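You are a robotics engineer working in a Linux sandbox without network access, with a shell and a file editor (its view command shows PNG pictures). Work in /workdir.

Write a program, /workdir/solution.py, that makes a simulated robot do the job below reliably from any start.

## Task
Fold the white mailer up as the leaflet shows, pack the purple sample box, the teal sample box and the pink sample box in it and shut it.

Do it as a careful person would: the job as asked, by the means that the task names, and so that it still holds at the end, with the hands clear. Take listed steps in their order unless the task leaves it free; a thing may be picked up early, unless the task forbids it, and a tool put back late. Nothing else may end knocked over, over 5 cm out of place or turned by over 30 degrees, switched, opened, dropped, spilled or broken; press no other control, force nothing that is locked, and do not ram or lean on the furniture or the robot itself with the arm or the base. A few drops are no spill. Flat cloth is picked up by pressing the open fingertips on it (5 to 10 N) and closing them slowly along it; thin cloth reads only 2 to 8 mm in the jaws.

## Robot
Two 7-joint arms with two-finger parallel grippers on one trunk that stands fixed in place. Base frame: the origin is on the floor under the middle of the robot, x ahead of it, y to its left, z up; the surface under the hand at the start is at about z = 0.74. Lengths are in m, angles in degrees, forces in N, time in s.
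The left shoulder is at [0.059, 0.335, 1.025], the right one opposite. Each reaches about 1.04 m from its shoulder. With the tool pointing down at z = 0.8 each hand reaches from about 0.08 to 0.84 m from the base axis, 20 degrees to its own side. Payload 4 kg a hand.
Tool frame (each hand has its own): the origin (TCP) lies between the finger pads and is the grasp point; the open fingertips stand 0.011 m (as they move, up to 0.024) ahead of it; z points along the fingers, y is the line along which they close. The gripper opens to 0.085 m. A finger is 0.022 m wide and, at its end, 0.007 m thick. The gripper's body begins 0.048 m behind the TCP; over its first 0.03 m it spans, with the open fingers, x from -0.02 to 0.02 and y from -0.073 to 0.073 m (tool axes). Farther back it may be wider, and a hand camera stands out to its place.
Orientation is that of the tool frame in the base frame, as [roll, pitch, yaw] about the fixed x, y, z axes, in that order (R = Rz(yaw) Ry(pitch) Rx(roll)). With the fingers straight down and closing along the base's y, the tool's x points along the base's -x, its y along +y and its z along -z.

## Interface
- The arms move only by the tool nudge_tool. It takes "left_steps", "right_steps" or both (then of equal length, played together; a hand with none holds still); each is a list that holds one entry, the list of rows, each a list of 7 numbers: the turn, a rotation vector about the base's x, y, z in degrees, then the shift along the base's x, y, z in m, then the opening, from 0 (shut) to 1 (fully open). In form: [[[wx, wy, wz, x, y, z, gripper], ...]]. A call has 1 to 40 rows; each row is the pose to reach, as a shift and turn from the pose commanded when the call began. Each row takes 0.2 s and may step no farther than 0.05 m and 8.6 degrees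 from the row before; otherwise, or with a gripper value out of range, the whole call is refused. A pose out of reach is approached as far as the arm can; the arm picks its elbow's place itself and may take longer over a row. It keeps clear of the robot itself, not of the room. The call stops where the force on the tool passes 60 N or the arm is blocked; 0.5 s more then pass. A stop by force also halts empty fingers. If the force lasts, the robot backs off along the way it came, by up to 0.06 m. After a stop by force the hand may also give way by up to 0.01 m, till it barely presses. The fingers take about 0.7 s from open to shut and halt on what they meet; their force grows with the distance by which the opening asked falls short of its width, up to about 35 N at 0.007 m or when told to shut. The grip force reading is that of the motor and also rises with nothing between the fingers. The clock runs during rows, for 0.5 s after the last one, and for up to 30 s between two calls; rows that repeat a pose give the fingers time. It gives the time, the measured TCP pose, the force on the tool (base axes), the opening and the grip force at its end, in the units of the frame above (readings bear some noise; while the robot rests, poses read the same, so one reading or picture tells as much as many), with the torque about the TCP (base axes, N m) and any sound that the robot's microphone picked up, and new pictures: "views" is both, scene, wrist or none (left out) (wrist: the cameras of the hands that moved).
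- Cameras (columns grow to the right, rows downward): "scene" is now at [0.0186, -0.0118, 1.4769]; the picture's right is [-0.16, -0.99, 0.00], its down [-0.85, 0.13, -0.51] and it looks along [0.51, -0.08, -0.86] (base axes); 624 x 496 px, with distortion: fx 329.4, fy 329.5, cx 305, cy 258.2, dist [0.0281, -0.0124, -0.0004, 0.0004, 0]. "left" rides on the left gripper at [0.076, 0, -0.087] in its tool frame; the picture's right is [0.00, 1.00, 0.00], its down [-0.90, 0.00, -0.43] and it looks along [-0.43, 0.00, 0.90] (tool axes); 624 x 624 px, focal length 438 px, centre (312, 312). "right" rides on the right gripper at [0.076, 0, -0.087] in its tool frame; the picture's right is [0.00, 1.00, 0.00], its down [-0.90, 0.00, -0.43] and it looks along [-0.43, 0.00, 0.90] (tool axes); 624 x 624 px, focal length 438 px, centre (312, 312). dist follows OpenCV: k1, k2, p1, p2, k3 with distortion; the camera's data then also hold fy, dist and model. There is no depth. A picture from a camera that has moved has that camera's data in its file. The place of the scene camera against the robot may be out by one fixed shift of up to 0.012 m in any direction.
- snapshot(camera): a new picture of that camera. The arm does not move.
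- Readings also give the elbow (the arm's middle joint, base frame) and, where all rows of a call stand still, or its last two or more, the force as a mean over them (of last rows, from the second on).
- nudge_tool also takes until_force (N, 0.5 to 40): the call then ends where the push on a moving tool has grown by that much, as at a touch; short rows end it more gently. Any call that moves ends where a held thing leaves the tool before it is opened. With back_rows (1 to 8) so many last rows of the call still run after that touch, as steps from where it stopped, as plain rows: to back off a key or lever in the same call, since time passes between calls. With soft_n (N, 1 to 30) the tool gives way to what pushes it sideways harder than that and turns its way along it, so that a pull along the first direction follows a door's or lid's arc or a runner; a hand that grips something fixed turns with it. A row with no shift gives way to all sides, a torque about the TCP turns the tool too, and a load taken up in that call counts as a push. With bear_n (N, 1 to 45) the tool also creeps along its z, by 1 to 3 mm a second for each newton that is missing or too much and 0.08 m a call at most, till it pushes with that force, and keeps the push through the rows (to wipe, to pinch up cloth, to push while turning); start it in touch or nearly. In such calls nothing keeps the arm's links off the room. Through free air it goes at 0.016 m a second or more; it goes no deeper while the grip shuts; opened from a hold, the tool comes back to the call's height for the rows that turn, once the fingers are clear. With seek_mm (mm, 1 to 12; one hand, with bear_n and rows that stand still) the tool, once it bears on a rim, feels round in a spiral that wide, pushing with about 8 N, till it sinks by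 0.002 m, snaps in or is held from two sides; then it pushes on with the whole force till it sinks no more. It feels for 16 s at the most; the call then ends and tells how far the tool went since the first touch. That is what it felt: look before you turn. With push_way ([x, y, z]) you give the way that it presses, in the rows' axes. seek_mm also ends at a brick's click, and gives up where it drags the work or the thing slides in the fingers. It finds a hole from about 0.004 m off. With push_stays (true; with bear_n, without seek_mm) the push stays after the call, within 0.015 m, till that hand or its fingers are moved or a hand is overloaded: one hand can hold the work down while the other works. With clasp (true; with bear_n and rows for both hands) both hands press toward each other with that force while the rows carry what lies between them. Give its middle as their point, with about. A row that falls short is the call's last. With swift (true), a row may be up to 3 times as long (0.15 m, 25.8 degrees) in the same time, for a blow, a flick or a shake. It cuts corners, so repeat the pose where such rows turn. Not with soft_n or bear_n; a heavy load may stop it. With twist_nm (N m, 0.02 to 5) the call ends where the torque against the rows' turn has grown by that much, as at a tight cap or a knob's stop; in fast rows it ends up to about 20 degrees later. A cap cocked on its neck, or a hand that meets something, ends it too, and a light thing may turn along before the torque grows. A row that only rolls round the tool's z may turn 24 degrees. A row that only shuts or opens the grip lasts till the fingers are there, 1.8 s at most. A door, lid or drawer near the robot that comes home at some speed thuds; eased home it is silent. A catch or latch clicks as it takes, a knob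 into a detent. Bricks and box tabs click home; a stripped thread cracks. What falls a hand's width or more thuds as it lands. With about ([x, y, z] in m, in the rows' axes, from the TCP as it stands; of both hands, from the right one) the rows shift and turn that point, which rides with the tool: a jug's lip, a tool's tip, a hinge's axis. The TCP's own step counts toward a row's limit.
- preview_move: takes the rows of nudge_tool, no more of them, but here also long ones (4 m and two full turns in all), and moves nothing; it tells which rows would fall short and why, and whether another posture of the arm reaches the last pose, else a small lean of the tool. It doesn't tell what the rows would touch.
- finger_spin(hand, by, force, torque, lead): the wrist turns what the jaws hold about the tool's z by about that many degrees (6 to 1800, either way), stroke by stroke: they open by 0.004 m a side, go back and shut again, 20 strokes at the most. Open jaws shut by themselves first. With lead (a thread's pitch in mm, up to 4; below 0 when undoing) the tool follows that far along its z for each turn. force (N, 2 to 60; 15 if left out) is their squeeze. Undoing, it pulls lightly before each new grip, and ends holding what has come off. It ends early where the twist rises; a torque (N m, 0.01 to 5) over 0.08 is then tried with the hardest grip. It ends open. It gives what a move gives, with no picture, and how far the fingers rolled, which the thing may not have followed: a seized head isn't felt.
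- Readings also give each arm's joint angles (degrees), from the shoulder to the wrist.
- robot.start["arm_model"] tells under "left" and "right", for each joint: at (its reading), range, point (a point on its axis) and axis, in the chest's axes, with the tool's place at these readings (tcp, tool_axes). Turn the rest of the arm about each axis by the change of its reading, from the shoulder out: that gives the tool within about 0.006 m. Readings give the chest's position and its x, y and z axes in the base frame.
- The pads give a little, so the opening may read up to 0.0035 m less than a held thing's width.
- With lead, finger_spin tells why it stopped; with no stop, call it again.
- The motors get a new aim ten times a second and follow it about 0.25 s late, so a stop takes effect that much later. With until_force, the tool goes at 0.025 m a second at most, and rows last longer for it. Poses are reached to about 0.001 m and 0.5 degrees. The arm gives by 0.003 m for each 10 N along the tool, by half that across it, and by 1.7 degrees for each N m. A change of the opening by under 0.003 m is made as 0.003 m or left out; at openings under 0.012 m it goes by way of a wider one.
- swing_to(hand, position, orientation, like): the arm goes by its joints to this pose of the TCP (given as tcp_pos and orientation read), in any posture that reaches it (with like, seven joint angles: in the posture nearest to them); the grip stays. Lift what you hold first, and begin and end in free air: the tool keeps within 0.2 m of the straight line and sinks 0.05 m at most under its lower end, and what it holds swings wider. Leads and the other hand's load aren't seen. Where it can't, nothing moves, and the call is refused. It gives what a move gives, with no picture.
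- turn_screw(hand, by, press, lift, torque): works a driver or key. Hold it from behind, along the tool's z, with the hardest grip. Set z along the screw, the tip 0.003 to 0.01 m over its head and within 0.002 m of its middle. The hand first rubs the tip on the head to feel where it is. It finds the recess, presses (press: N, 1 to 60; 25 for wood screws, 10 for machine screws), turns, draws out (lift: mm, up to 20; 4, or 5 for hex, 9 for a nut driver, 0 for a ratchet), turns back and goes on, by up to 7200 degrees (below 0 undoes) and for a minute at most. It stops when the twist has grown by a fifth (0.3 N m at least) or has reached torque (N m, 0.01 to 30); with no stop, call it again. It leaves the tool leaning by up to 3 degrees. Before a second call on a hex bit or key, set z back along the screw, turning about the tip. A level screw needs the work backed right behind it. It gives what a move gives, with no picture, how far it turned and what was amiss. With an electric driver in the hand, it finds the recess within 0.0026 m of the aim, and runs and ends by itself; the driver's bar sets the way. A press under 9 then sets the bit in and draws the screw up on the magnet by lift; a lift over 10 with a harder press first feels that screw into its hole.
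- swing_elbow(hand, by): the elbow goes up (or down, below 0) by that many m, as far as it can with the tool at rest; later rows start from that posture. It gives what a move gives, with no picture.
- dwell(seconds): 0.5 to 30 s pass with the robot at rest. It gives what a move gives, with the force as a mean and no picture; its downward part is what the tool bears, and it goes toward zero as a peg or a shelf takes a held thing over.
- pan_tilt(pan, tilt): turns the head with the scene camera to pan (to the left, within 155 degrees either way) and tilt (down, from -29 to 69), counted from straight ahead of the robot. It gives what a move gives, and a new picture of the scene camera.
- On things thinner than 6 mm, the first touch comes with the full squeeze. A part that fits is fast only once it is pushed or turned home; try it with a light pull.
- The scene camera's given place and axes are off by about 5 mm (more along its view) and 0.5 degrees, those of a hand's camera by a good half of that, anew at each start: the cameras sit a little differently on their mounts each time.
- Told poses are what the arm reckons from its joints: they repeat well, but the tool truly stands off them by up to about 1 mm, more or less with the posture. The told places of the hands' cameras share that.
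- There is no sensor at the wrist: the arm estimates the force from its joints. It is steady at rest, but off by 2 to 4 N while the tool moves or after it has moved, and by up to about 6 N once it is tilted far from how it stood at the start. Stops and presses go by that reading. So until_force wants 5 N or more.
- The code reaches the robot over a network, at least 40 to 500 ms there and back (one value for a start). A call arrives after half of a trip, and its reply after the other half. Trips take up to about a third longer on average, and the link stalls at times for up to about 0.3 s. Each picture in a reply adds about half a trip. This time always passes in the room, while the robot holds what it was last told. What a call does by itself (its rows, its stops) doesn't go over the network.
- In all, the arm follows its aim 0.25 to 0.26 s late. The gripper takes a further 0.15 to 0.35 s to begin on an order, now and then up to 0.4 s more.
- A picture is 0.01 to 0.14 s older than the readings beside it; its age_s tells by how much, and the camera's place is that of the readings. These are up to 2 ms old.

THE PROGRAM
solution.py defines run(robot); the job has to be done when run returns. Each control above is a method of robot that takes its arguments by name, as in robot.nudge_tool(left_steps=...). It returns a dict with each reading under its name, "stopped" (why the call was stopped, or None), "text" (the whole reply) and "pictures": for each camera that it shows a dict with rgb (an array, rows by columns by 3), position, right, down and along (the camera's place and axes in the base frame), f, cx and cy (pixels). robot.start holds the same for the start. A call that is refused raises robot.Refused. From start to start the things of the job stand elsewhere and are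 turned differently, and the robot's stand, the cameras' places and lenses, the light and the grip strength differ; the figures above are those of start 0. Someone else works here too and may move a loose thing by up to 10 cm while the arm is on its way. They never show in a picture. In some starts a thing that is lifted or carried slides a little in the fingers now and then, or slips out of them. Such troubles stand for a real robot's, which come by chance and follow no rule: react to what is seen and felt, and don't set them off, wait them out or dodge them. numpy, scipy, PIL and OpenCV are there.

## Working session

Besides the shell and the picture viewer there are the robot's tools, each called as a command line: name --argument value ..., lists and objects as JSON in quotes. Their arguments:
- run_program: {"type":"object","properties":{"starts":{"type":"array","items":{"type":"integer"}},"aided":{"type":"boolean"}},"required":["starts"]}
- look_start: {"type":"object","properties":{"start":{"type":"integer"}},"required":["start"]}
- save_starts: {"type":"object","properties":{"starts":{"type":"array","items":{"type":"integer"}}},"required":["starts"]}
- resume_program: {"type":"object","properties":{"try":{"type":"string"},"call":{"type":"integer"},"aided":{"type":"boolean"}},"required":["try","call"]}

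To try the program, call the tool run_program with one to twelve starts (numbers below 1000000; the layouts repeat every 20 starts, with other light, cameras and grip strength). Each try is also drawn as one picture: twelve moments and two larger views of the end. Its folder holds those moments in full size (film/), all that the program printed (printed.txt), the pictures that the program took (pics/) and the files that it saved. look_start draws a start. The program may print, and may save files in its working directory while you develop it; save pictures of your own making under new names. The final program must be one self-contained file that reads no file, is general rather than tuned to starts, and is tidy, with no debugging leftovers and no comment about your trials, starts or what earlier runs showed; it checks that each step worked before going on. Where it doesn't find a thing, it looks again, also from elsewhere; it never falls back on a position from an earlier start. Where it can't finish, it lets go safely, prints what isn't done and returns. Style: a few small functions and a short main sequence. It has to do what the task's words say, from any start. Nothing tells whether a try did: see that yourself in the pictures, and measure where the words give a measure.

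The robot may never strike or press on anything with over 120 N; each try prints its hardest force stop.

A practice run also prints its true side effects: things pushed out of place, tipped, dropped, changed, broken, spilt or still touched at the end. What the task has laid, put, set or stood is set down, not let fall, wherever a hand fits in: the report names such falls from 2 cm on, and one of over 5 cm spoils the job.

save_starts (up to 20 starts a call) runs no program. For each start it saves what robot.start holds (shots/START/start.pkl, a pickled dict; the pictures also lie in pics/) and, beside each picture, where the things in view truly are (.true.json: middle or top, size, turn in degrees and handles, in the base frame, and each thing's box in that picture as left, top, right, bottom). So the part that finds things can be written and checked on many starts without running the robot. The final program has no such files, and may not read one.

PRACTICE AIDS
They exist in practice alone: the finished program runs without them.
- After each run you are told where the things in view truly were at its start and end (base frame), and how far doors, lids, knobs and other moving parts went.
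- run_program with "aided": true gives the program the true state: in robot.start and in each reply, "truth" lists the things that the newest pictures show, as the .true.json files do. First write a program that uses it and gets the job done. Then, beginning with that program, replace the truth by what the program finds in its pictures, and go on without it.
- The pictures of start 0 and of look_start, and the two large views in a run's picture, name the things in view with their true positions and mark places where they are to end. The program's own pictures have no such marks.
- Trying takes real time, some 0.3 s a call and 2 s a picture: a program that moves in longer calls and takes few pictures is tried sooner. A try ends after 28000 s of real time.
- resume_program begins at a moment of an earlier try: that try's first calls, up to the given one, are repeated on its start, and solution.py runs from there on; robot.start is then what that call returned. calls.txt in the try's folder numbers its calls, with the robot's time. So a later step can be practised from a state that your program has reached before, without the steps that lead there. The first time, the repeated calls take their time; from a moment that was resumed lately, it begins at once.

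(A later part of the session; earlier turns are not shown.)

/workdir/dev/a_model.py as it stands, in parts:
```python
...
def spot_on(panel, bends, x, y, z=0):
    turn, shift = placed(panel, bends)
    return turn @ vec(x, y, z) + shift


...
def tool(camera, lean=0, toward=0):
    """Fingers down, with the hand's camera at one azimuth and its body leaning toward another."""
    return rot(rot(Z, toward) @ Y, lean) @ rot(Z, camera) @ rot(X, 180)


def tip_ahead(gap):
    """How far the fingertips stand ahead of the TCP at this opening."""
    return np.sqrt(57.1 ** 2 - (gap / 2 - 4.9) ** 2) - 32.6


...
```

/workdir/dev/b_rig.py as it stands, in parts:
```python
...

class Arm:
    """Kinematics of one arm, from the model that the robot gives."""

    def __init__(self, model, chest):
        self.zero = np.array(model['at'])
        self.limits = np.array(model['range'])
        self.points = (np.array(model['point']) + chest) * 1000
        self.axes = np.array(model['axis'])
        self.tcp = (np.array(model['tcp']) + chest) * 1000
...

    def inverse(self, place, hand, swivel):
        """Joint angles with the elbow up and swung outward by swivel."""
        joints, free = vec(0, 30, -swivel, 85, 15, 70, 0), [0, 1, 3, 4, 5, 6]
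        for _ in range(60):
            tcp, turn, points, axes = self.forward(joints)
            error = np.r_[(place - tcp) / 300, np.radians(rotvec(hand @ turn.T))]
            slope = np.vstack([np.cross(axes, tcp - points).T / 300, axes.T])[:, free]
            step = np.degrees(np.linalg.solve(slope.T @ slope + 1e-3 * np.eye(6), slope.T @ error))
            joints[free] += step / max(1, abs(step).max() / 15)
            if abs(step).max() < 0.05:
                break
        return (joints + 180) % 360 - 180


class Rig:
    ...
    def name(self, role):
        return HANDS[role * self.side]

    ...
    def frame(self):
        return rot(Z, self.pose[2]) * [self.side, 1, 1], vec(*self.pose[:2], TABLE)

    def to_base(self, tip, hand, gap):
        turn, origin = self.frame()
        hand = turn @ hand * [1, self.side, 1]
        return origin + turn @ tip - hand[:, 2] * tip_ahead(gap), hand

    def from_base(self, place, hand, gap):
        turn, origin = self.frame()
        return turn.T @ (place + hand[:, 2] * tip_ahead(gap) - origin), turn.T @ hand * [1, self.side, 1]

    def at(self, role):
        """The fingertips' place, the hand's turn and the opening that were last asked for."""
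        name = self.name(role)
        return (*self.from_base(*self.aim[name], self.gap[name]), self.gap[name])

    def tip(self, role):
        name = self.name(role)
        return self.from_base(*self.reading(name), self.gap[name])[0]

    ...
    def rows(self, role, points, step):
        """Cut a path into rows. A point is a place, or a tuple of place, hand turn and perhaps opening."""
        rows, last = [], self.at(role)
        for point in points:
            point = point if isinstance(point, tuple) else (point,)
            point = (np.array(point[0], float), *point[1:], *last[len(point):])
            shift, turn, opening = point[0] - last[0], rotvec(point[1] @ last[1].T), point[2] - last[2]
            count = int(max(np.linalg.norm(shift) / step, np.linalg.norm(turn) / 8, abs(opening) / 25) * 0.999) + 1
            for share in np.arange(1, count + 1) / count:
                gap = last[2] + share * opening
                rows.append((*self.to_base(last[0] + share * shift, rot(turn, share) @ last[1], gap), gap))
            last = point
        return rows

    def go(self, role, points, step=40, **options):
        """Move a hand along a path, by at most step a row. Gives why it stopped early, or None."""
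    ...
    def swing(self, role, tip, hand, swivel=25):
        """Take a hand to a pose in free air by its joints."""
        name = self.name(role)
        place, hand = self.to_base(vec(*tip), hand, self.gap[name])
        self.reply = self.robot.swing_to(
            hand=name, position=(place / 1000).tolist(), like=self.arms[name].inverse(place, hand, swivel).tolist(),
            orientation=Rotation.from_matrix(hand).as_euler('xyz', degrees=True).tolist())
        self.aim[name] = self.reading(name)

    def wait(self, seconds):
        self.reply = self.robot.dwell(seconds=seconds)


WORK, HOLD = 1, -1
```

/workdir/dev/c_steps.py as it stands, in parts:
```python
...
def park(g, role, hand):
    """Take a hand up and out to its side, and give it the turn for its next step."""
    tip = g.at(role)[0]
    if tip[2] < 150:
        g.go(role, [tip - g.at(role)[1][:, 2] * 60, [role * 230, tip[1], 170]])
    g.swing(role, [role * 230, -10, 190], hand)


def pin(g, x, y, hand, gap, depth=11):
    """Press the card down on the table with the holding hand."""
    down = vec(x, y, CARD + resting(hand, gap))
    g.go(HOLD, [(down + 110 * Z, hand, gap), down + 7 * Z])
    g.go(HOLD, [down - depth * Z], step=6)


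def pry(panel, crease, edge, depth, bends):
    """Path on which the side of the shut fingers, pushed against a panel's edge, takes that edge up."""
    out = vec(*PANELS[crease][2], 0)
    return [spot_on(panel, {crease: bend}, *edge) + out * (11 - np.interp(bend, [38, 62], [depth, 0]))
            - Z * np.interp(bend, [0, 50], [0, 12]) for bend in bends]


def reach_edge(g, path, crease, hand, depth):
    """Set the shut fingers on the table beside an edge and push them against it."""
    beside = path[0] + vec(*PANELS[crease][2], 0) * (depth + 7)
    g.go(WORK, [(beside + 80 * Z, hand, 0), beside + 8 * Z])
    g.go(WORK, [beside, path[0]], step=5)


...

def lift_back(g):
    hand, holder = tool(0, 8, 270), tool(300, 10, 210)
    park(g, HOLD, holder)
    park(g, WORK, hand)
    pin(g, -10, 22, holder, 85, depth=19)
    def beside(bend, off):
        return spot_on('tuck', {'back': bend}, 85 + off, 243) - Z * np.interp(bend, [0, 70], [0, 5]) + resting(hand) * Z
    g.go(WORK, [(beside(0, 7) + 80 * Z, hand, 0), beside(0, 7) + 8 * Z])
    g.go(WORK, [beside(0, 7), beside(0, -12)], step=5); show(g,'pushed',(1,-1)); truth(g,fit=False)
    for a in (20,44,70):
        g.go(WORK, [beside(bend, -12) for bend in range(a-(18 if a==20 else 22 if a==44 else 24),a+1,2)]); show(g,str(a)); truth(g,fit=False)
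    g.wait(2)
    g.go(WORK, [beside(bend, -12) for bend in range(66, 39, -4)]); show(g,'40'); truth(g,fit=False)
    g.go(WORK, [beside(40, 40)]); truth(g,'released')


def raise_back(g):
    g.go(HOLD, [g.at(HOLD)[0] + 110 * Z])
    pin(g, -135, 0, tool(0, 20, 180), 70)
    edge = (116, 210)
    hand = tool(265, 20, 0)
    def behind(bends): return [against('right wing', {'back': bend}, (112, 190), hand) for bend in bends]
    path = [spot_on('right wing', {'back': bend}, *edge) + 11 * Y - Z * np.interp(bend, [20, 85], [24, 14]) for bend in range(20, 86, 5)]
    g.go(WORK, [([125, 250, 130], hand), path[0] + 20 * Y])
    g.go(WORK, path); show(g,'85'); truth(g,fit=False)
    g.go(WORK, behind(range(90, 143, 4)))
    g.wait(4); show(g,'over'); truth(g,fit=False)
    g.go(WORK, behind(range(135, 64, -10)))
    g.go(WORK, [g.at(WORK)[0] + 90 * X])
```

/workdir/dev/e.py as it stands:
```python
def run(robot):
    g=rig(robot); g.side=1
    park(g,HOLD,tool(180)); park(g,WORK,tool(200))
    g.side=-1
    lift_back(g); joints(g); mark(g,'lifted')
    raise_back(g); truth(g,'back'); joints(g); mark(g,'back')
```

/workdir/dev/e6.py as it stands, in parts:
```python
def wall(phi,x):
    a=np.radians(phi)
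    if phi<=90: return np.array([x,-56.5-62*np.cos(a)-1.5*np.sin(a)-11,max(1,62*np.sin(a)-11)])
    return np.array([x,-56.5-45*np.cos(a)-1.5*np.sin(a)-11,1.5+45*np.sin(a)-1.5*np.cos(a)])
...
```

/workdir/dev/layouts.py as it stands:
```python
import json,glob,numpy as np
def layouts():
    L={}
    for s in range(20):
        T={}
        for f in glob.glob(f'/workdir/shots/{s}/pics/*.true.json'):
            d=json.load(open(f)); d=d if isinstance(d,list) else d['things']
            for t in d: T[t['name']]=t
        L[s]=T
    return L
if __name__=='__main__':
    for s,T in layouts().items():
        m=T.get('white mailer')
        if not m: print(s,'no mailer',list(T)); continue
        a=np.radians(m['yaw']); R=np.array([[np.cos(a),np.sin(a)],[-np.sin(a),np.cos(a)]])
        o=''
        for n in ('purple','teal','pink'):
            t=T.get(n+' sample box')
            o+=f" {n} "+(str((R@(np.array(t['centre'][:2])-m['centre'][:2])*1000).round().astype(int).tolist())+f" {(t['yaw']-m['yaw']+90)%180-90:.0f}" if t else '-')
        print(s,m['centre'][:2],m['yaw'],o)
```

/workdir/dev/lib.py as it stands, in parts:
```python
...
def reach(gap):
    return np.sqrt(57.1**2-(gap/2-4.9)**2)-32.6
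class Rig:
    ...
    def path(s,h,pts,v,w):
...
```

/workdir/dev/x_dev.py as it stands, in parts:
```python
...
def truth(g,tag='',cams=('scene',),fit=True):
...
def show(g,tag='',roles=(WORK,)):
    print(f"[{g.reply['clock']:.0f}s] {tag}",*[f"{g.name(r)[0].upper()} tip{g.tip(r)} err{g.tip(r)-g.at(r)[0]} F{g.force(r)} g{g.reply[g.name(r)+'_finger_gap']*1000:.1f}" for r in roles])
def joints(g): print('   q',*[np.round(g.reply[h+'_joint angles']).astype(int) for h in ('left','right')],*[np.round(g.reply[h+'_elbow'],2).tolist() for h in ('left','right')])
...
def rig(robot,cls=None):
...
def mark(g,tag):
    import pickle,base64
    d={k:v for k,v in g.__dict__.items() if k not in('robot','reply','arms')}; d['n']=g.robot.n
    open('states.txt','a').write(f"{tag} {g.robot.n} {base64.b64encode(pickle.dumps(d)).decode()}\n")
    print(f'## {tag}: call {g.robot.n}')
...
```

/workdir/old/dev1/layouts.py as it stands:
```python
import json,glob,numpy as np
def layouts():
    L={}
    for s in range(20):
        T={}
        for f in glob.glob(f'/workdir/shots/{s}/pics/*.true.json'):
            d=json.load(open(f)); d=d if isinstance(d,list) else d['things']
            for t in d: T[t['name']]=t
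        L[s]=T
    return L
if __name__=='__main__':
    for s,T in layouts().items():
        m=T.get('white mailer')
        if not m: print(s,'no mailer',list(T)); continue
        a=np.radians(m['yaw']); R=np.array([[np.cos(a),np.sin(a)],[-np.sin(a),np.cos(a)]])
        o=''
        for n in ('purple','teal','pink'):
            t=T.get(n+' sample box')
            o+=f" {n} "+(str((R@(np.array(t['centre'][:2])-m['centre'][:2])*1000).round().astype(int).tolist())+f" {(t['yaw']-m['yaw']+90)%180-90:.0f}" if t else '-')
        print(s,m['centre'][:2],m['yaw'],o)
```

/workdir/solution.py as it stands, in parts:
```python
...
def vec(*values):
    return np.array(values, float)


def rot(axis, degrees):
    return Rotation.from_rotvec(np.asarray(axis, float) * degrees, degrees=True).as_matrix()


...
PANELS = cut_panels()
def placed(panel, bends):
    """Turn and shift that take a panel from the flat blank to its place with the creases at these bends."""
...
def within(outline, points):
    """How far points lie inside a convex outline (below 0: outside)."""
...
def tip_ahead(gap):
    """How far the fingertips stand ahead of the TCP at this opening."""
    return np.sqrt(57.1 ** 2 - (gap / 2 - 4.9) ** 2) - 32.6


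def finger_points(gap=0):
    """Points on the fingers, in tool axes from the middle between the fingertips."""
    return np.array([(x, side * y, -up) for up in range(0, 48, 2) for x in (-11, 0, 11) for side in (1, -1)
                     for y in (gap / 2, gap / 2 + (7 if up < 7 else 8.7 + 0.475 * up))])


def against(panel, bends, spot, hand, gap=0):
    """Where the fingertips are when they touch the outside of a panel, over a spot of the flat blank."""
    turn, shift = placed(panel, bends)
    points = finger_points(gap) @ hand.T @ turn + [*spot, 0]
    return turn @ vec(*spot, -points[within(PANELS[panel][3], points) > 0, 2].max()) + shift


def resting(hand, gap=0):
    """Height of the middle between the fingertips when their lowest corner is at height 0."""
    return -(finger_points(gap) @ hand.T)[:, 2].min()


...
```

resume_program --try "017_start19" --call 19 --aided true

```text
start 19: the program ran to its end; ended at 137 s after 35 calls; force stops 0; side effects: mailer right side is still touched; picture: runs/018_start19/film.png
truly, at the start (base frame, m): white mailer middle [0.503, 0.064, 0.741], turned -90.0 degrees; purple sample box middle [0.577, 0.346, 0.748], turned -86.0 degrees; white mailer inside top [0.507, 0.064, 0.743], turned -90.0 degrees; teal sample box middle [0.703, 0.358, 0.748], turned 169.0 degrees; pink sample box middle [0.738, -0.131, 0.748], turned 98.0 degrees; white mailer right front ear middle [0.415, -0.045, 0.741], turned to -0.0 degrees (shut 90.0, open 0.0); white mailer right outer wall middle [0.502, -0.056, 0.741], turned to -0.0 degrees (shut 90.0, open 0.0); white mailer right wall top middle [0.501, -0.091, 0.741], turned to 0.0 degrees (shut 90.0, open 0.0); white mailer right inner wall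 middle [0.501, -0.125, 0.741], turned to 0.0 degrees (shut 90.0, open 0.0); white mailer front wall middle [0.415, 0.065, 0.741], turned to 0.0 degrees (shut 90.0, open 0.0); white mailer right back ear middle [0.588, -0.046, 0.741], turned to 0.0 degrees (shut 90.0, open 0.0); roller bush middle [0.65, 0.57, 0.745], turned -90.0 degrees; white mailer back wall middle [0.591, 0.064, 0.741], turned to -0.0 degrees (shut 90.0, open 0.0); pinch roller middle [0.73, 0.53, 0.751], turned -90.0 degrees; roller bush middle [0.65, 0.63, 0.745], turned -90.0 degrees; white mailer left inner wall middle [0.504, 0.253, 0.741], turned to 0.0 degrees (shut 90.0, open 0.0)
truly, at the end (base frame, m): white mailer middle [0.508, 0.073, 0.742], turned -89.0 degrees; purple sample box middle [0.577, 0.346, 0.748], turned -86.0 degrees; white mailer inside top [0.512, 0.073, 0.743], turned -89.0 degrees; teal sample box middle [0.703, 0.358, 0.748], turned 169.0 degrees; pink sample box middle [0.738, -0.131, 0.748], turned 98.0 degrees; white mailer right wall top middle [0.51, -0.081, 0.741], turned to 0.8 degrees (shut 90.0, open 0.0); white mailer right outer wall middle [0.509, -0.047, 0.741], turned to -0.1 degrees (shut 90.0, open 0.0); white mailer right inner wall middle [0.51, -0.116, 0.742], turned to 0.0 degrees (shut 90.0, open 0.0); white mailer right front ear middle [0.446, -0.037, 0.771], turned to -0.8 degrees (shut 90.0, open 0.0); white mailer right back ear middle [0.596, -0.036, 0.742], turned to 0.1 degrees (shut 90.0, open 0.0); white mailer front wall middle [0.445, 0.073, 0.772], turned to 77.4 degrees (shut 90.0, open 0.0); white mailer back wall middle [0.596, 0.074, 0.742], turned to -0.0 degrees (shut 90.0, open 0.0); white mailer left back ear middle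 [0.593, 0.184, 0.742], turned to 0.1 degrees (shut 90.0, open 0.0); white mailer left lid wing middle [0.682, 0.176, 0.742], turned to 0.2 degrees (shut 90.0, open 0.0); white mailer right lid wing middle [0.684, -0.025, 0.742], turned to 0.2 degrees (shut 90.0, open 0.0); white mailer left inner wall middle [0.506, 0.262, 0.742], turned to -0.0 degrees (shut 90.0, open 0.0)
truly, parts that move: white mailer right front ear turns from 90 (shut) to 0 (open) degrees: -0 at the start, -0.8 to -0 on the way, -0.8 at the end; white mailer right outer wall turns from 90 (shut) to 0 (open) degrees: -0 at the start, -0.1 to 0.2 on the way, -0.1 at the end; white mailer right wall top turns from 90 (shut) to 0 (open) degrees: 0 at the start, 0 to 0.8 on the way, 0.8 at the end; white mailer right inner wall turns from 90 (shut) to 0 (open) degrees: 0 at the start, 0 to 0.1 on the way, 0 at the end; white mailer front wall turns from 90 (shut) to 0 (open) degrees: 0 at the start, 0 to 134.7 on the way, 77.4 at the end; white mailer right back ear turns from 90 (shut) to 0 (open) degrees: 0 at the start, 0 to 0.1 on the way, 0.1 at the end; white mailer back wall turns from 90 (shut) to 0 (open) degrees: -0 at the start, -0.1 to -0 on the way, -0 at the end; white mailer left inner wall turns from 90 (shut) to 0 (open) degrees: 0 at the start, 0 to 0 on the way, -0 at the end
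  T start [510.6  63.8 -90. ] z741 t0 front=78
[92s] pushed L tip[ 72.6 242.5   2.2] err[-0.4 -0.5  1.3] F[2.2 1.5 2.4] g0.0 R tip[-12.3  22.4   6.7] err[-2.3  0.4 14.1] F[-5.9 -4.9 22.6] g86.4
  T  [507.2  72.4 -89.3] z741 t0 front=78
[96s] 20 L tip[ 73.1 232.3  63. ] err[ 0.1  0.1 -0.4] F[ 1.6  0.1 -0.7] g0.0
  T  [507.4  72.6 -89.3] z741 t0 front=78
[99s] 44 L tip[ 72.9 191.6 127.8] err[-0.1 -0.1  0. ] F[1.2 0.4 1.3] g0.0
  T  [507.8  72.6 -89.3] z741 t0 front=78
[103s] 70 L tip[ 72.6 121.3 171.4] err[-0.4 -0.4 -0.8] F[ 2.5 -1.8  0. ] g0.0
  T  [507.8  72.8 -89.3] z741 t0 front=78
[108s] 40 L tip[ 72.  195.9 122.5] err[-1.  -0.2 -0.6] F[ 2.2 -1.1 -1.1] g0.0
  T  [507.8  73.  -89.3] z741 t0 front=78
  T released [507.8  73.2 -89.3] z741 t0 front=78
   q [   6   52  -17   59   17   64 -112] [ 28  54 -17  80  17  39 101] [0.39, 0.3, 1.29] [0.36, -0.18, 1.27]
## lifted: call 42
[123s] 85 L tip[115.2  82.1 139.9] err[-0.8 -0.3 -0.4] F[ 1.6 -0.1  0.3] g0.0
  T  [507.8  73.4 -89.3] z742 t0 front=77
[132s] over L tip[111.3 -42.7  91.4] err[-0.7 -0.3 -0.4] F[ 1.5 -0.2 -1.7] g0.0
  T  [507.8  73.4 -89.3] z742 t0 front=77
  T back [508.2  73.3 -89.3] z742 t0 front=77
   q [  22   57   61   74  -65   89 -146] [  7  49 -18  99 -12  28  83] [0.4, 0.21, 1.25] [0.37, -0.3, 1.31]
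## back: call 54
```

```bash
cd /workdir; python3 - <<'E'
s=open('dev/c_steps.py').read()
s=s.replace("g.go(role, [tip - g.at(role)[1][:, 2] * 60, [role * 230, tip[1], 170]])","g.go(role, [[*tip[:2], max(tip[2] + 20, 90)], [role * 230, tip[1], 170]])")
s=s.replace("tool(300, 10, 210)","tool(300, 5, 300)")
s=s.replace("    g.go(HOLD, [down - depth * Z], step=6)\n","    g.go(HOLD, [down - depth * Z], step=6)\n    truth(g,'pinned')\n")
open('dev/c_steps.py','w').write(s)
E
dev/mk dev/e.py; cat runs/018_start19/calls.txt | sed -n 18,32p
```

```text
18 53.2 s nudge_tool
19 53.5 s snapshot
20 53.8 s snapshot
21 56.3 s nudge_tool
22 68.3 s swing_to
23 71.1 s nudge_tool
24 77.7 s swing_to
25 81.0 s swing_to
26 82.5 s swing_to
27 85.8 s nudge_tool
28 87.5 s nudge_tool
29 90.4 s nudge_tool
30 92.3 s nudge_tool
31 92.5 s snapshot
32 96.0 s nudge_tool
```

resume_program --try "017_start19" --call 19 --aided true

```text
start 19: the program ran to its end; ended at 138 s after 38 calls; force stops 0; side effects: mailer right side is still touched; picture: runs/019_start19/film.png
truly, at the start (base frame, m): white mailer middle [0.503, 0.064, 0.741], turned -90.0 degrees; purple sample box middle [0.577, 0.346, 0.748], turned -86.0 degrees; white mailer inside top [0.507, 0.064, 0.743], turned -90.0 degrees; teal sample box middle [0.703, 0.358, 0.748], turned 169.0 degrees; pink sample box middle [0.738, -0.131, 0.748], turned 98.0 degrees; white mailer right front ear middle [0.415, -0.045, 0.741], turned to -0.0 degrees (shut 90.0, open 0.0); white mailer right outer wall middle [0.502, -0.056, 0.741], turned to -0.0 degrees (shut 90.0, open 0.0); white mailer right wall top middle [0.501, -0.091, 0.741], turned to 0.0 degrees (shut 90.0, open 0.0); white mailer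 right inner wall middle [0.501, -0.125, 0.741], turned to 0.0 degrees (shut 90.0, open 0.0); white mailer front wall middle [0.415, 0.065, 0.741], turned to 0.0 degrees (shut 90.0, open 0.0); white mailer right back ear middle [0.588, -0.046, 0.741], turned to 0.0 degrees (shut 90.0, open 0.0); roller bush middle [0.65, 0.57, 0.745], turned -90.0 degrees; white mailer back wall middle [0.591, 0.064, 0.741], turned to -0.0 degrees (shut 90.0, open 0.0); pinch roller middle [0.73, 0.53, 0.751], turned -90.0 degrees; roller bush middle [0.65, 0.63, 0.745], turned -90.0 degrees; white mailer left inner wall middle [0.504, 0.253, 0.741], turned to 0.0 degrees (shut 90.0, open 0.0)
truly, at the end (base frame, m): white mailer middle [0.509, 0.066, 0.742], turned -91.0 degrees; purple sample box middle [0.577, 0.346, 0.748], turned -86.0 degrees; white mailer inside top [0.513, 0.066, 0.743], turned -91.0 degrees; teal sample box middle [0.703, 0.358, 0.748], turned 169.0 degrees; pink sample box middle [0.738, -0.131, 0.748], turned 98.0 degrees; white mailer right wall top middle [0.507, -0.088, 0.741], turned to 1.0 degrees (shut 90.0, open 0.0); white mailer right outer wall middle [0.507, -0.054, 0.741], turned to -0.1 degrees (shut 90.0, open 0.0); white mailer right inner wall middle [0.506, -0.123, 0.742], turned to 0.0 degrees (shut 90.0, open 0.0); white mailer right front ear middle [0.444, -0.043, 0.771], turned to -0.8 degrees (shut 90.0, open 0.0); white mailer right back ear middle [0.587, -0.045, 0.761], turned to -1.2 degrees (shut 90.0, open 0.0); white mailer left lid wing middle [0.65, 0.163, 0.825], turned to 23.6 degrees (shut 90.0, open 0.0); white mailer front wall middle [0.445, 0.067, 0.772], turned to 77.4 degrees (shut 90.0, open 0.0); white mailer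 left back ear middle [0.59, 0.175, 0.761], turned to 0.2 degrees (shut 90.0, open 0.0); white mailer back wall middle [0.589, 0.065, 0.762], turned to 40.5 degrees (shut 90.0, open 0.0); white mailer right lid wing middle [0.654, -0.036, 0.818], turned to -1.3 degrees (shut 90.0, open 0.0); white mailer left inner wall middle [0.511, 0.256, 0.742], turned to -0.0 degrees (shut 90.0, open 0.0)
truly, parts that move: white mailer right front ear turns from 90 (shut) to 0 (open) degrees: -0 at the start, -0.8 to -0 on the way, -0.8 at the end; white mailer right outer wall turns from 90 (shut) to 0 (open) degrees: -0 at the start, -0.1 to 1.2 on the way, -0.1 at the end; white mailer right wall top turns from 90 (shut) to 0 (open) degrees: 0 at the start, -0.1 to 1 on the way, 1 at the end; white mailer right inner wall turns from 90 (shut) to 0 (open) degrees: 0 at the start, -0.1 to 0 on the way, 0 at the end; white mailer front wall turns from 90 (shut) to 0 (open) degrees: 0 at the start, 0 to 77.7 on the way, 77.4 at the end; white mailer right back ear turns from 90 (shut) to 0 (open) degrees: 0 at the start, -1.2 to 0.4 on the way, -1.2 at the end; white mailer back wall turns from 90 (shut) to 0 (open) degrees: -0 at the start, -0 to 78.2 on the way, 40.5 at the end; white mailer left inner wall turns from 90 (shut) to 0 (open) degrees: 0 at the start, 0 to 0 on the way, -0 at the end
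  T start [510.6  63.8 -90. ] z741 t0 front=78
  T pinned [508.6  64.6 -90. ] z741 t0 front=78
[92s] pushed L tip[ 78.8 244.2   1. ] err[5.8 1.2 0.1] F[8.2 2.6 0.2] g0.0 R tip[-9.4 26.5  3.2] err[ 1.4  2.5 18.2] F[-3.6 -4.5 27.2] g86.4
  T  [510.8  65.2 -91.1] z741 t0 front=78
[95s] 20 L tip[ 77.7 232.6  61.8] err[ 4.7  0.4 -1.7] F[ 7.   0.5 -0.6] g0.0
  T  [511.4  65.  -91.8] z741 t0 back=13 front=78 lid=10
[99s] 44 L tip[ 78.1 191.8 126.8] err[ 5.1  0.1 -1. ] F[ 6.9  0.3 -1.1] g0.0
  T  [511.4  65.  -91.8] z741 t0 back=36 front=78 lid=11
[102s] 70 L tip[ 79.6 122.9 171.4] err[ 6.6  1.2 -0.8] F[ 9.   0.4 -1.4] g0.0
  T  [511.8  65.  -92.2] z741 t0 back=62 front=78 lid=11
[107s] 40 L tip[ 76.4 196.5 122.6] err[ 3.4  0.4 -0.6] F[ 5.7 -0.4 -0.2] g0.0
  T  [512.   65.  -92.2] z741 t0 back=39 front=78 lid=4
  T released [512.   65.  -92.2] z741 t0 back=26 front=78
   q [   5   51  -18   60   18   64 -113] [ 32  60 -20  69  27  55  91] [0.39, 0.3, 1.29] [0.37, -0.14, 1.24]
## lifted: call 43
   ! 44 nudge_tool stopped in row 3 (right hand): the held thing left the tool; the commanded pose is now the measured one
  T pinned [511.6  65.1 -92.2] z741 t0 back=26 front=78
   ! 49 nudge_tool left hand out of reach, approached as far as the arm can: row 13 (row 13: joint 7 at its end (1 is at the shoulder); short by 0.004 m and 4.0 degrees)
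[125s] 85 L tip[116.3  82.2 140.5] err[ 0.3 -0.1  0.2] F[1.9 0.3 0.1] g0.0
  T  [511.   65.1 -91.8] z743 t1 back=78 front=78 LW=8 lid=7
[134s] over L tip[112.3 -42.8  91.9] err[ 0.3 -0.4  0.1] F[ 0.5 -1.  -0.4] g0.0
  T  [508.4  66.4 -90.7] z742 t0 back=42 front=77
  T back [508.6  66.3 -90.7] z742 t0 back=40 front=77 LW=24
   q [  26   67   78   69  -79  101 -140] [  4  49 -23 101  -4  25  73] [0.42, 0.17, 1.18] [0.38, -0.32, 1.3]
## back: call 57
```

```bash
cd /workdir; cat > dev/chk.py <<'E'
import sys; sys.path.insert(0,'/workdir'); sys.path.insert(0,'/workdir/dev')
from solution import *
from layouts import layouts
def body(gap=0):
    P=[]
    def box(x0,x1,y0,y1,u0,u1,tag,st=5):
        n=lambda a,b:np.linspace(a,b,max(2,int(abs(b-a)/st)+1))
        G=np.stack(np.meshgrid(n(x0,x1),n(y0,y1),-n(u0,u1)),-1).reshape(-1,3); P.append((tag,G))
    P.append(('finger',finger_points(gap)))
    sh=tip_ahead(gap)-tip_ahead(0)
    K=[]
    for u in np.arange(47,106+sh,4):
        w=np.interp(u,[47,90+sh*0.3],[31+gap/2,62+gap*0.13])
        for s in (1,-1):
            for y in np.linspace(max(gap/2*(1-(u-47)/25),0),w,8):
                for x in (-1,1): K.append((x*(19.5 if y<w-14 else 14),s*y,-u))
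    P.append(('knuckle',np.array(K)))
    C=[(r*np.cos(a),r*np.sin(a),-u-sh) for u,r in [(u,np.interp(u,[100,130,160,170],[25,38,38,46])) for u in range(100,340,8)] for a in np.arange(0,6.28,.3)]
    P.append(('body',np.array(C)))
    box(-57,-32,-15,15,113+sh,150+sh,'block'); box(65,100,-22,22,113+sh,150+sh,'camera'); box(35,82,-45,45,165+sh,200+sh,'module',8)
    return P
def card_clear(tip,hand,gap,bends,skip=()):
    out={}
    for tag,G in body(gap):
        W=G@hand.T+tip
        out[(tag,'table')]=W[:,2].min()
        for n in PANELS:
            T,t=placed(n,bends); L=(W-t)@T
            a=-within(PANELS[n][3],L); b=np.abs(L[:,2]-1.5)-1.5
            d=np.where((a>0)&(b>0),np.hypot(a,b),np.maximum(a,b)).min()
            if (tag,n) not in skip: out[(tag,n)]=d
    return out
def report(name,states,lim=10,skip=()):
    W={}
    for i,(tip,hand,gap,b) in enumerate(states):
        for k,d in card_clear(np.array(tip,float),hand,gap,b,skip).items():
            if d<W.get(k,(1e9,))[0]: W[k]=(d,i)
    print(name,len(states),'; '.join(f"{a}-{b} {d:.0f}@{i}" for (a,b),(d,i) in sorted(W.items(),key=lambda x:x[1]) if d<lim))
def hands_clear(a,b):
    from scipy.spatial import cKDTree
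    A=np.vstack([G@a[1].T+a[0] for _,G in body(a[2])]); B=np.vstack([G@b[1].T+b[0] for _,G in body(b[2])])
    return cKDTree(A).query(B)[0].min()
POSES={s:vec(T['white mailer']['centre'][0]*1000,T['white mailer']['centre'][1]*1000,T['white mailer']['yaw']) for s,T in layouts().items()}
def wrist_margin(pose,side,role,tip,hand):
    turn=rot(Z,pose[2])*[side,1,1]; w=vec(*pose[:2],740)+turn@(tip-hand[:,2]*333)
    d=np.linalg.norm(w-vec(60,-335*side*role,1025)); return min(d-244,735-d)
def reach_report(name,variants,role=1,both=True):
    o=[]
    for s,p in POSES.items():
        m=[max(min(wrist_margin(p,side,role,np.array(q[0],float),q[1]) for q in v) for v in variants) for side in (1,-1)]
        m=min(m) if both else max(m)
        if m<25: o.append(f"{s}:{m:.0f}")
    print(name,'reach',' '.join(o))
E
cat > tmp/c1.py <<'E'
import sys; sys.path.insert(0,'/workdir/dev')
from chk import *
B={'front':77,'back':77}
# hook push
for lean,tw in ((40,0),(30,0),(40,-25)):
    hand=tool(tw,lean,tw)
    S=[(against('tuck',{'back':b},(58,245),hand),hand,0,{'front':77,'back':b}) for b in range(18,141,6)]
    report(f'hook {lean} {tw}',S); print(np.array([s[0] for s in S[::4]]).round().tolist()); reach_report('hook',[S],both=False)
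# back ear
V=[]
for tw in (0,30):
    S=[]
    for b in range(-12,146,8):
        hand=tool(np.interp(b,[0,140],[tw,0]),np.interp(b,[40,130],[38,12]),np.interp(b,[0,140],[tw,-50]))
        bb={**B,'right back ear':b}
        S.append((against('right back ear',bb,(122,92),hand),hand,0,bb))
    report(f'back ear {tw}',S); print(np.array([s[0] for s in S[::4]]).round().tolist()); V.append(S)
reach_report('back ear',V)
hand=tool(20); S=[]
for b in range(-12,146,8):
    bb={**B,'right back ear':85,'right front ear':b}
    S.append((against('right front ear',bb,(120,-97),hand),hand,0,bb))
report('front ear',S); print(np.array([s[0] for s in S[::4]]).round().tolist()); reach_report('front ear',[S])
for x,y,h,gap,bs in ((-12,64,tool(180,30,180),85,[{'front':b} for b in (0,100,135)]),(-10,8,tool(180,25,180),60,[{'front':77,'back':b,'lid':10} for b in (0,64)]),(-135,0,tool(180,20,180),70,[{'front':77,'back':b,'lid':10} for b in (26,60,90,110,134)])):
    S=[(vec(x,y,3+resting(h,gap)),h,gap,b) for b in bs]; report(f'hold {x}',S); reach_report('hold',[S],role=-1)
E
python3 tmp/c1.py
```

```text
hook 40 0 21 knuckle-tuck -1@3; finger-tuck -0@4; finger-lid 1@0; knuckle-lid 7@0; knuckle-right wing 7@0; finger-right wing 7@0
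[[58.0, 249.0, 18.0], [58.0, 228.0, 93.0], [58.0, 170.0, 157.0], [58.0, 81.0, 190.0], [58.0, -8.0, 179.0], [58.0, -76.0, 136.0]]
hook reach 7:18 9:-6 12:-25 16:-5 18:-17
hook 30 0 21 knuckle-tuck -1@7; finger-tuck -0@14; finger-lid 1@0; knuckle-lid 1@0; finger-table 3@0; finger-right wing 6@0; knuckle-right wing 6@0
[[58.0, 252.0, 8.0], [58.0, 234.0, 86.0], [58.0, 175.0, 155.0], [58.0, 82.0, 190.0], [58.0, -9.0, 179.0], [58.0, -77.0, 135.0]]
hook reach 9:22 12:-2
hook 40 -25 21 knuckle-tuck -1@3; knuckle-right wing -1@0; finger-lid -1@0; finger-right wing -1@0; finger-tuck -0@3; knuckle-lid 2@1
[[58.0, 248.0, 22.0], [58.0, 235.0, 85.0], [58.0, 181.0, 152.0], [58.0, 93.0, 190.0], [58.0, 2.0, 183.0], [58.0, -74.0, 138.0]]
hook reach 0:22 3:19 4:21 6:18 7:-2 8:-11 9:-52 16:-58 17:3 18:-46
back ear 0 20 finger-right back ear -0@17; knuckle-right wing 9@19
[[116.0, 97.0, 29.0], [127.0, 72.0, 34.0], [121.0, 46.0, 40.0], [102.0, 30.0, 44.0], [81.0, 26.0, 45.0]]
back ear 30 20 knuckle-right wing -0@8; finger-right back ear -0@16
[[117.0, 92.0, 30.0], [125.0, 67.0, 35.0], [118.0, 44.0, 41.0], [101.0, 30.0, 44.0], [81.0, 26.0, 45.0]]
back ear reach 0:-39 1:4 4:-24 6:16 8:18 9:22 10:17 12:18 16:19 18:17
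front ear 20 finger-right front ear -0@0
[[113.0, -100.0, 33.0], [126.0, -77.0, 38.0], [126.0, -53.0, 44.0], [107.0, -34.0, 48.0], [81.0, -29.0, 49.0]]
front ear reach 6:7 7:-9 8:6 9:12 12:6 16:21 18:-4
hold -12 3 finger-floor -0@0; finger-back 0@0; knuckle-front 2@2; finger-front 3@2; finger-table 3@0; finger-lid 6@0
hold reach 
hold -10 2 finger-floor 0@0; finger-table 3@0; knuckle-back 6@1; finger-back 7@1
hold reach 
hold -135 5 block-left wing -1@3; finger-left back ear -1@4; finger-left outer 0@0; finger-table 3@0; finger-left front ear 3@0; knuckle-left wing 5@4; finger-left top 6@0; knuckle-left back ear 8@2; knuckle-left front ear 8@0; body-left wing 9@3
hold reach 0:-27 4:-4 16:25
```

```bash
cd /workdir; cat >> dev/chk.py <<'E'
def margins(S,role=1):
    return [round(min(wrist_margin(p,side,role,np.array(q[0],float),q[1]) for p in POSES.values() for side in (1,-1))) for q in S]
def sched(b,keys):
    K=np.array(keys,float); cam,lx,ly=[np.interp(b,K[:,0],K[:,i]) for i in (1,2,3)]
    return tool(cam,np.hypot(lx,ly),np.degrees(np.arctan2(ly,lx)))
E
cat > tmp/c1.py <<'E'
import sys; sys.path.insert(0,'/workdir/dev')
from chk import *
B={'front':77,'back':77}
for keys in ([(45,20,42,15),(100,20,12,18)],):
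    S=[(against('tuck',{'back':b},(50,245),sched(b,keys)),sched(b,keys),0,{'front':77,'back':b}) for b in range(36,141,6)]
    report(f'hook',S); print(np.array([s[0] for s in S[::4]]).round().tolist()); reach_report('hook',[S],both=False); print(margins(S))
for keys in ([(0,10,27,4),(50,10,24,10),(90,40,12,-3),(130,50,3,-12)],[(0,0,27,4),(50,0,24,10),(90,0,14,0),(130,0,3,-12)],[(0,0,27,4),(50,0,24,10),(90,-30,10,0),(130,-50,0,-8)]):
    S=[]
    for b in range(-12,146,8):
        hand=sched(b,keys)
        bb={**B,'right back ear':b}
        S.append((against('right back ear',bb,(126,88),hand),hand,0,bb))
    report(f'back ear',S,12); print(np.array([s[0] for s in S[::4]]).round().tolist()); print(margins(S))
hand=tool(20,12,135); S=[]
for b in range(-12,146,8):
    bb={**B,'right back ear':85,'right front ear':b}
    S.append((against('right front ear',bb,(120,-97),hand),hand,0,bb))
report('front ear',S); print(np.array([s[0] for s in S[::4]]).round().tolist());  print(margins(S))
for x,y,h,gap,bs in ((-10,-15,tool(285),85,[{'front':77,'back':b,'lid':10} for b in (0,64,82)]),(-196,8,tool(180,3,180),70,[{'front':77,'back':b,'lid':10} for b in (26,60,90,100,110,120,134)]),(-148,0,tool(180,18,180),50,[{'front':77,'back':b,'lid':10} for b in (26,60,90,100,110,120,134)])):
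    S=[(vec(x,y,3+resting(h,gap)),h,gap,b) for b in bs]; report(f'hold {x}',S); reach_report('hold',[S],role=-1)
E
python3 tmp/c1.py
```

```text
hook 18 knuckle-tuck -0@0; finger-tuck -0@1; finger-lid 8@17
[[50.0, 231.0, 82.0], [50.0, 183.0, 146.0], [50.0, 98.0, 187.0], [50.0, 7.0, 184.0], [50.0, -66.0, 145.0]]
hook reach 2:8 19:-19
[-157, -148, -139, -131, -122, -109, -94, -79, -62, -45, -26, -8, 13, 34, 54, 74, 93, 111]
back ear 20 knuckle-right wing -1@8; finger-right back ear -0@0; block-right wing 2@0; finger-right wing 11@9
[[119.0, 98.0, 24.0], [130.0, 68.0, 31.0], [121.0, 41.0, 38.0], [105.0, 25.0, 41.0], [81.0, 21.0, 42.0]]
[31, 37, 36, 34, 34, 34, 35, 37, 39, 36, 37, 41, 46, 53, 52, 50, 49, 52, 53, 57]
back ear 20 knuckle-right wing -1@11; finger-right back ear -0@17; block-right wing 2@0
[[120.0, 96.0, 25.0], [130.0, 68.0, 31.0], [122.0, 41.0, 37.0], [102.0, 25.0, 41.0], [80.0, 22.0, 42.0]]
[33, 38, 35, 34, 33, 34, 35, 37, 39, 37, 38, 41, 47, 55, 62, 57, 53, 52, 50, 55]
back ear 20 knuckle-right wing -1@12; finger-right back ear -0@18; block-right wing 2@0
[[120.0, 96.0, 25.0], [130.0, 68.0, 31.0], [122.0, 41.0, 37.0], [105.0, 25.0, 41.0], [80.0, 22.0, 42.0]]
[33, 38, 35, 34, 33, 34, 35, 37, 40, 41, 45, 52, 61, 73, 75, 75, 76, 78, 80, 85]
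front ear 20 finger-right front ear -0@0; finger-front 7@1; knuckle-front 9@1
[[112.0, -106.0, 32.0], [130.0, -85.0, 36.0], [130.0, -57.0, 43.0], [109.0, -34.0, 48.0], [82.0, -29.0, 49.0]]
[47, 48, 52, 55, 59, 62, 67, 77, 86, 94, 102, 109, 115, 117, 113, 111, 106, 102, 98, 95]
hold -10 3 finger-floor 0@0; finger-table 3@0
hold reach 
hold -196 7 finger-left inner 0@0; finger-table 3@0
hold reach 0:9
hold -148 7 block-left wing -1@4; finger-left inner 0@0; finger-left top 0@0; finger-left back ear 2@6; finger-table 3@0; finger-left outer 3@0
hold reach 0:-28 4:-5 9:25 16:25
```

```bash
cd /workdir; cat > tmp/c1.py <<'E'
import sys; sys.path.insert(0,'/workdir/dev')
from chk import *
B={'front':77,'back':77}
for keys in ([(45,10,45,3),(100,20,12,14)],):
    S=[(against('tuck',{'back':b},(50,245),sched(b,keys)),sched(b,keys),0,{'front':77,'back':b}) for b in range(36,141,6)]
    report(f'hook',S); print(np.array([s[0] for s in S[::4]]).round().tolist()); reach_report('hook',[S],both=False)
for keys in ([(0,0,32,6),(45,0,29,8),(85,50,16,-5),(120,70,3,-14)],[(0,0,32,6),(40,0,29,8),(70,50,22,0),(100,80,8,-12),(130,80,0,-15)],[(0,0,32,6),(45,0,29,8),(80,0,20,-8),(120,0,3,-18)]):
    S=[]
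    for b in range(-12,146,8):
        hand=sched(b,keys)
        bb={**B,'right back ear':b}
        S.append((against('right back ear',bb,(126,88),hand),hand,0,bb))
    report(f'back ear',S,14); print(margins(S))
    print([round(min(d for k,d in card_clear(*s).items() if k[1] in('right wing','lid','tuck'))) for s in S])
E
python3 tmp/c1.py
```

```text
hook 18 knuckle-tuck -1@1; finger-tuck -0@2; finger-lid 9@17
[[50.0, 234.0, 77.0], [50.0, 190.0, 142.0], [50.0, 102.0, 186.0], [50.0, 8.0, 184.0], [50.0, -65.0, 146.0]]
hook reach 
back ear 20 knuckle-right wing -1@9; finger-right back ear -0@0; camera-lid 3@19; camera-tuck 6@19; block-right wing 7@0; camera-right wing 9@19
[21, 27, 28, 24, 21, 18, 16, 16, 11, 9, 11, 15, 22, 35, 32, 33, 36, 37, 41, 45]
[7, 9, 11, 12, 13, 12, 12, 9, -1, -1, -1, 4, 18, 20, 17, 17, 16, 15, 9, 3]
back ear 20 camera-tuck -1@19; knuckle-right wing -1@8; finger-right back ear -0@17; camera-lid 5@19; block-right wing 7@0; camera-right wing 10@19; finger-right wing 13@8
[21, 27, 28, 24, 22, 19, 18, 14, 9, 7, 6, 12, 23, 29, 23, 28, 33, 37, 42, 47]
[7, 9, 11, 12, 13, 12, 12, 5, -1, 2, 1, 16, 14, 16, 16, 15, 7, 2, 2, -1]
back ear 20 finger-right back ear -0@18; knuckle-right wing 0@10; block-right wing 7@0
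[21, 27, 28, 24, 21, 18, 16, 16, 5, -3, -7, -7, 3, 11, 9, 11, 14, 15, 20, 25]
[7, 9, 11, 12, 13, 12, 12, 9, 5, 2, 0, 6, 15, 18, 24, 29, 33, 33, 31, 28]
```

```bash
cd /workdir; cat > tmp/c1.py <<'E'
import sys; sys.path.insert(0,'/workdir/dev')
from chk import *
import chk, functools
chk.body=functools.lru_cache(chk.body)
B={'front':77,'back':77}
def ev(b,cam,lx,ly,sy):
    hand=sched(0,[(0,cam,lx,ly)]); bb={**B,'right back ear':b}
    tip=against('right back ear',bb,(127,sy),hand)
    W=np.vstack([G for _,G in chk.body(0)])@hand.T+tip; c=W[:,2].min()
    W=W[W[:,2]<240]
    for n in ('right wing','lid','tuck'):
        T,t=placed(n,bb); L=(W-t)@T
        a=-within(PANELS[n][3],L); bz=np.abs(L[:,2]-1.5)-1.5
        c=min(c,np.where((a>0)&(bz>0),np.hypot(a,bz),np.maximum(a,bz)).min())
    return c,margins([(tip,hand)])[0]
for b in (-12,20,45,60,75,90,120):
    R=[]
    for cam in (0,30,60):
        for lx in (0,10,20,27,34,41):
            for ly in (-24,-12,0,8,16):
                for sy in (82,94):
                    c,m=ev(b,cam,lx,ly,sy); R.append((round(min(c,m*0.7+3)),round(c),m,cam,lx,ly,sy))
    print(b,sorted(R)[::-1][:5])
E
time python3 tmp/c1.py
```

```text
-12 [(13, 13, 16, 60, 27, 8, 82), (12, 13, 13, 60, 34, 8, 82), (11, 15, 11, 60, 34, 8, 94), (11, 13, 12, 0, 34, 8, 94), (11, 11, 13, 60, 27, 8, 94)]
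20 [(15, 17, 17, 0, 34, 8, 94), (13, 14, 14, 30, 34, 8, 82), (13, 13, 15, 0, 34, 8, 82), (10, 10, 37, 0, 27, 8, 94), (9, 9, 17, 30, 34, 8, 94)]
45 [(14, 19, 16, 0, 41, 16, 82), (12, 18, 13, 0, 41, 16, 94), (11, 11, 16, 30, 41, 16, 82), (11, 11, 16, 0, 34, 16, 94), (10, 10, 25, 60, 10, -12, 94)]
60 [(18, 21, 22, 60, 10, -12, 94), (18, 18, 46, 60, 0, -12, 94), (16, 16, 40, 60, 0, -12, 82), (15, 20, 17, 60, 10, -12, 82), (14, 14, 17, 0, 41, 16, 82)]
75 [(28, 28, 43, 60, 0, -12, 94), (20, 20, 36, 60, 0, -12, 82), (18, 18, 45, 0, 0, -12, 94), (18, 18, 44, 30, 0, -12, 94), (18, 18, 39, 0, 0, -12, 82)]
90 [(28, 28, 45, 60, 0, -12, 94), (24, 24, 45, 30, 0, -12, 94), (24, 24, 38, 30, 0, -12, 82), (23, 23, 48, 0, 0, -12, 94), (23, 23, 42, 0, 0, -12, 82)]
120 [(27, 27, 46, 30, 0, -12, 82), (26, 26, 53, 30, 0, -12, 94), (25, 25, 54, 0, 0, -12, 94), (25, 25, 48, 0, 0, -12, 82), (23, 25, 29, 30, 10, -12, 94)]
real	0m2.828s
user	0m2.938s
sys	0m0.045s
```

```bash
cd /workdir; python3 - <<'E'
s=open('dev/a_model.py').read()
s=s.replace('''def tip_ahead(gap):''','''def blend(at, keys):
    """A hand turn between keys of (value, camera azimuth, lean along x, lean along y)."""
    values, *columns = np.array(keys, float).T
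    camera, x, y = (np.interp(at, values, column) for column in columns)
    return tool(camera, np.hypot(x, y), np.degrees(np.arctan2(y, x)))


def tip_ahead(gap):''')
open('dev/a_model.py','w').write(s)

s=open('dev/b_rig.py').read()
s=s.replace('''    def inverse(self''','''    def eased(self, tip, hand):
        """The hand, tilted about its fingertips no more than it takes to bring the wrist within reach."""
        for _ in range(40):
            out = tip - WRIST * hand[:, 2] - self.points[1]
            span = np.linalg.norm(out)
            excess = span - np.clip(span, *WRIST_SPAN)
            if abs(excess) < 0.5:
                break
            hand = rot(np.cross(hand[:, 2], out / span), np.clip(np.degrees(excess / WRIST), -2, 2)) @ hand
        return hand

    def inverse(self''')
s=s.replace('''class Arm:''','''WORK, HOLD = 1, -1
WRIST, WRIST_SPAN = 333, (256, 722)


class Arm:''').replace("\n\nWORK, HOLD = 1, -1\n\n","\n",1) if False else s.replace('''\n\nWORK, HOLD = 1, -1\n\n''','\n').replace('''class Arm:''','''WORK, HOLD = 1, -1
WRIST, WRIST_SPAN = 333, (256, 722)


class Arm:''')
a=s.index('    def to_base('); b=s.index('    def from_base(')
s=s[:a]+'''    def to_base(self, role, tip, hand, gap):
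        turn, origin = self.frame()
        tip = origin + turn @ tip
        hand = self.arms[self.name(role)].eased(tip, turn @ hand * [1, self.side, 1])
        return tip - hand[:, 2] * tip_ahead(gap), hand

'''+s[b:]
s=s.replace("self.to_base(last[0]","self.to_base(role, last[0]").replace("self.to_base(vec(*tip)","self.to_base(role, vec(*tip)")
open('dev/b_rig.py','w').write(s)

s=open('dev/c_steps.py').read()
s=s[:s.index('def lift_back(')]+'''def lift_back(g):
    hand, holder = tool(0, 8, 270), tool(285)
    park(g, HOLD, holder)
    park(g, WORK, hand)
    pin(g, -10, -15, holder, 85, depth=20)
    def beside(bend, off):
        return spot_on('tuck', {'back': bend}, 85 + off, 243) - Z * np.interp(bend, [0, 70], [0, 5]) + resting(hand) * Z
    g.go(WORK, [(beside(0, 7) + 80 * Z, hand, 0), beside(0, 7) + 8 * Z])
    g.go(WORK, [beside(0, 7), beside(0, -11)], step=5); show(g,'pushed',(1,-1))
    g.go(WORK, [beside(bend, -11) for bend in [*range(2, 20, 2), *range(20, 91, 3)]])
    g.wait(2); show(g,'90'); truth(g,fit=False)
    g.go(WORK, [beside(bend, -11) for bend in range(85, 54, -5)] + [beside(55, 50)]); truth(g,'released')


def push_back(g):
    park(g, HOLD, tool(180, 3, 180))
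    pin(g, -196, 8, tool(180, 3, 180), 70)
    def behind(bend):
        hand = blend(bend, [(45, 10, 45, 3), (100, 20, 12, 14)])
        return against('tuck', {'back': bend}, (50, 245), hand), hand
    first = behind(32)
    g.go(WORK, [(first[0] + vec(110, 0, 60), first[1]), first[0] + 70 * X, first])
    g.go(WORK, [behind(bend) for bend in range(36, 65, 4)]); show(g,'64'); truth(g,fit=False)
    g.go(WORK, [behind(bend) for bend in range(68, 143, 5)] + [behind(143)])
    g.wait(4); show(g,'over'); truth(g,fit=False)
    g.go(WORK, [behind(bend) for bend in range(135, 64, -10)])
    g.go(WORK, [g.at(WORK)[0] + 130 * X]); truth(g,'back')


def fold_ear(g, ear, spot, keys):
    def behind(bend):
        hand = blend(bend, keys)
        return against(ear, {'front': 77, 'back': 77, ear: bend}, spot, hand), hand
    first = behind(-20)
    g.go(WORK, [(first[0] + vec(90, 0, 90), first[1], 0), first[0] + vec(45, 0, 30), first])
    g.go(WORK, [behind(bend) for bend in range(-10, 151, 8)])
    g.wait(3); show(g,ear); truth(g,fit=False)
    g.go(WORK, [behind(bend) for bend in (140, 130, 120)] + [[70, 0, 100], [200, 0, 130]]); truth(g,'released')


def fold_ears(g):
    fold_ear(g, 'right back ear', (126, 90), [(0, 0, 34, 7), (60, 0, 36, 8), (90, 10, 30, -8), (125, 20, 4, -13)])
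    fold_ear(g, 'right front ear', (120, -97), [(0, 20, -8, 8), (140, 20, -4, 0)])


def roll_side(g):
    hand = tool(0)
    path = pry('right inner', 'right outer', (220, -10), 10, range(0, 91, 2))
    reach_edge(g, path, 'right outer', hand, 10); show(g,'pushed',(1,-1))
    g.go(WORK, path[:13]); show(g,'24'); truth(g,fit=False)
    g.go(WORK, path[13:]); show(g,'90'); truth(g,fit=False)
    hand = tool(90, 20, 270)
    g.go(WORK, [([103, -12, 116], hand)])
    def rolling(roll):
        """The inner finger rides on the inner wall, while the outer one closes in on the outer wall."""
        x, z = vec(82, 66) + rot(Z, roll)[:2, :2] @ [1.5, np.interp(roll, [90, 180], [47, 38])]
        inner = x + np.interp(roll, [0, 60, 90], [15, 8, 0])
        outer = max(inner + 20, 90 + np.interp(roll, [90, 125], [14, 0])) if roll < 125 else 90
        return [(inner + outer) / 2, -14, z + resting(hand)], hand, outer - inner
    for rolls in (range(0, 61, 6), range(66, 121, 6), range(125, 156, 5), range(160, 181, 5)):
        g.go(WORK, [rolling(roll) for roll in rolls]); show(g,f'roll {rolls[-1]}'); truth(g,fit=False); mark(g,f'roll{rolls[-1]}')
    g.go(WORK, [(g.at(WORK)[0], hand, 0)]); g.wait(1); show(g,'shut'); truth(g,fit=False)

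'''
open('dev/c_steps.py','w').write(s)
E
cat > dev/e.py <<'E'
def run(robot):
    g=rig(robot); g.side=1
    park(g,HOLD,tool(180)); park(g,WORK,tool(90))
    g.side=-1
    lift_back(g); mark(g,'lifted')
    push_back(g); joints(g); mark(g,'back')
    fold_ears(g); joints(g); mark(g,'ears1')
E
dev/mk dev/e.py; sed -n 1,20p dev/b_rig.py
```

```text
# ---------------------------------------------------------------- the arms

WORK, HOLD = 1, -1
WRIST, WRIST_SPAN = 333, (256, 722)


class Arm:
    """Kinematics of one arm, from the model that the robot gives."""

    def __init__(self, model, chest):
        self.zero = np.array(model['at'])
        self.limits = np.array(model['range'])
        self.points = (np.array(model['point']) + chest) * 1000
        self.axes = np.array(model['axis'])
        self.tcp = (np.array(model['tcp']) + chest) * 1000
        self.hand = np.array(model['tool_axes']).T

    def forward(self, joints):
        turn, shift, points, axes = np.eye(3), np.zeros(3), [], []
```

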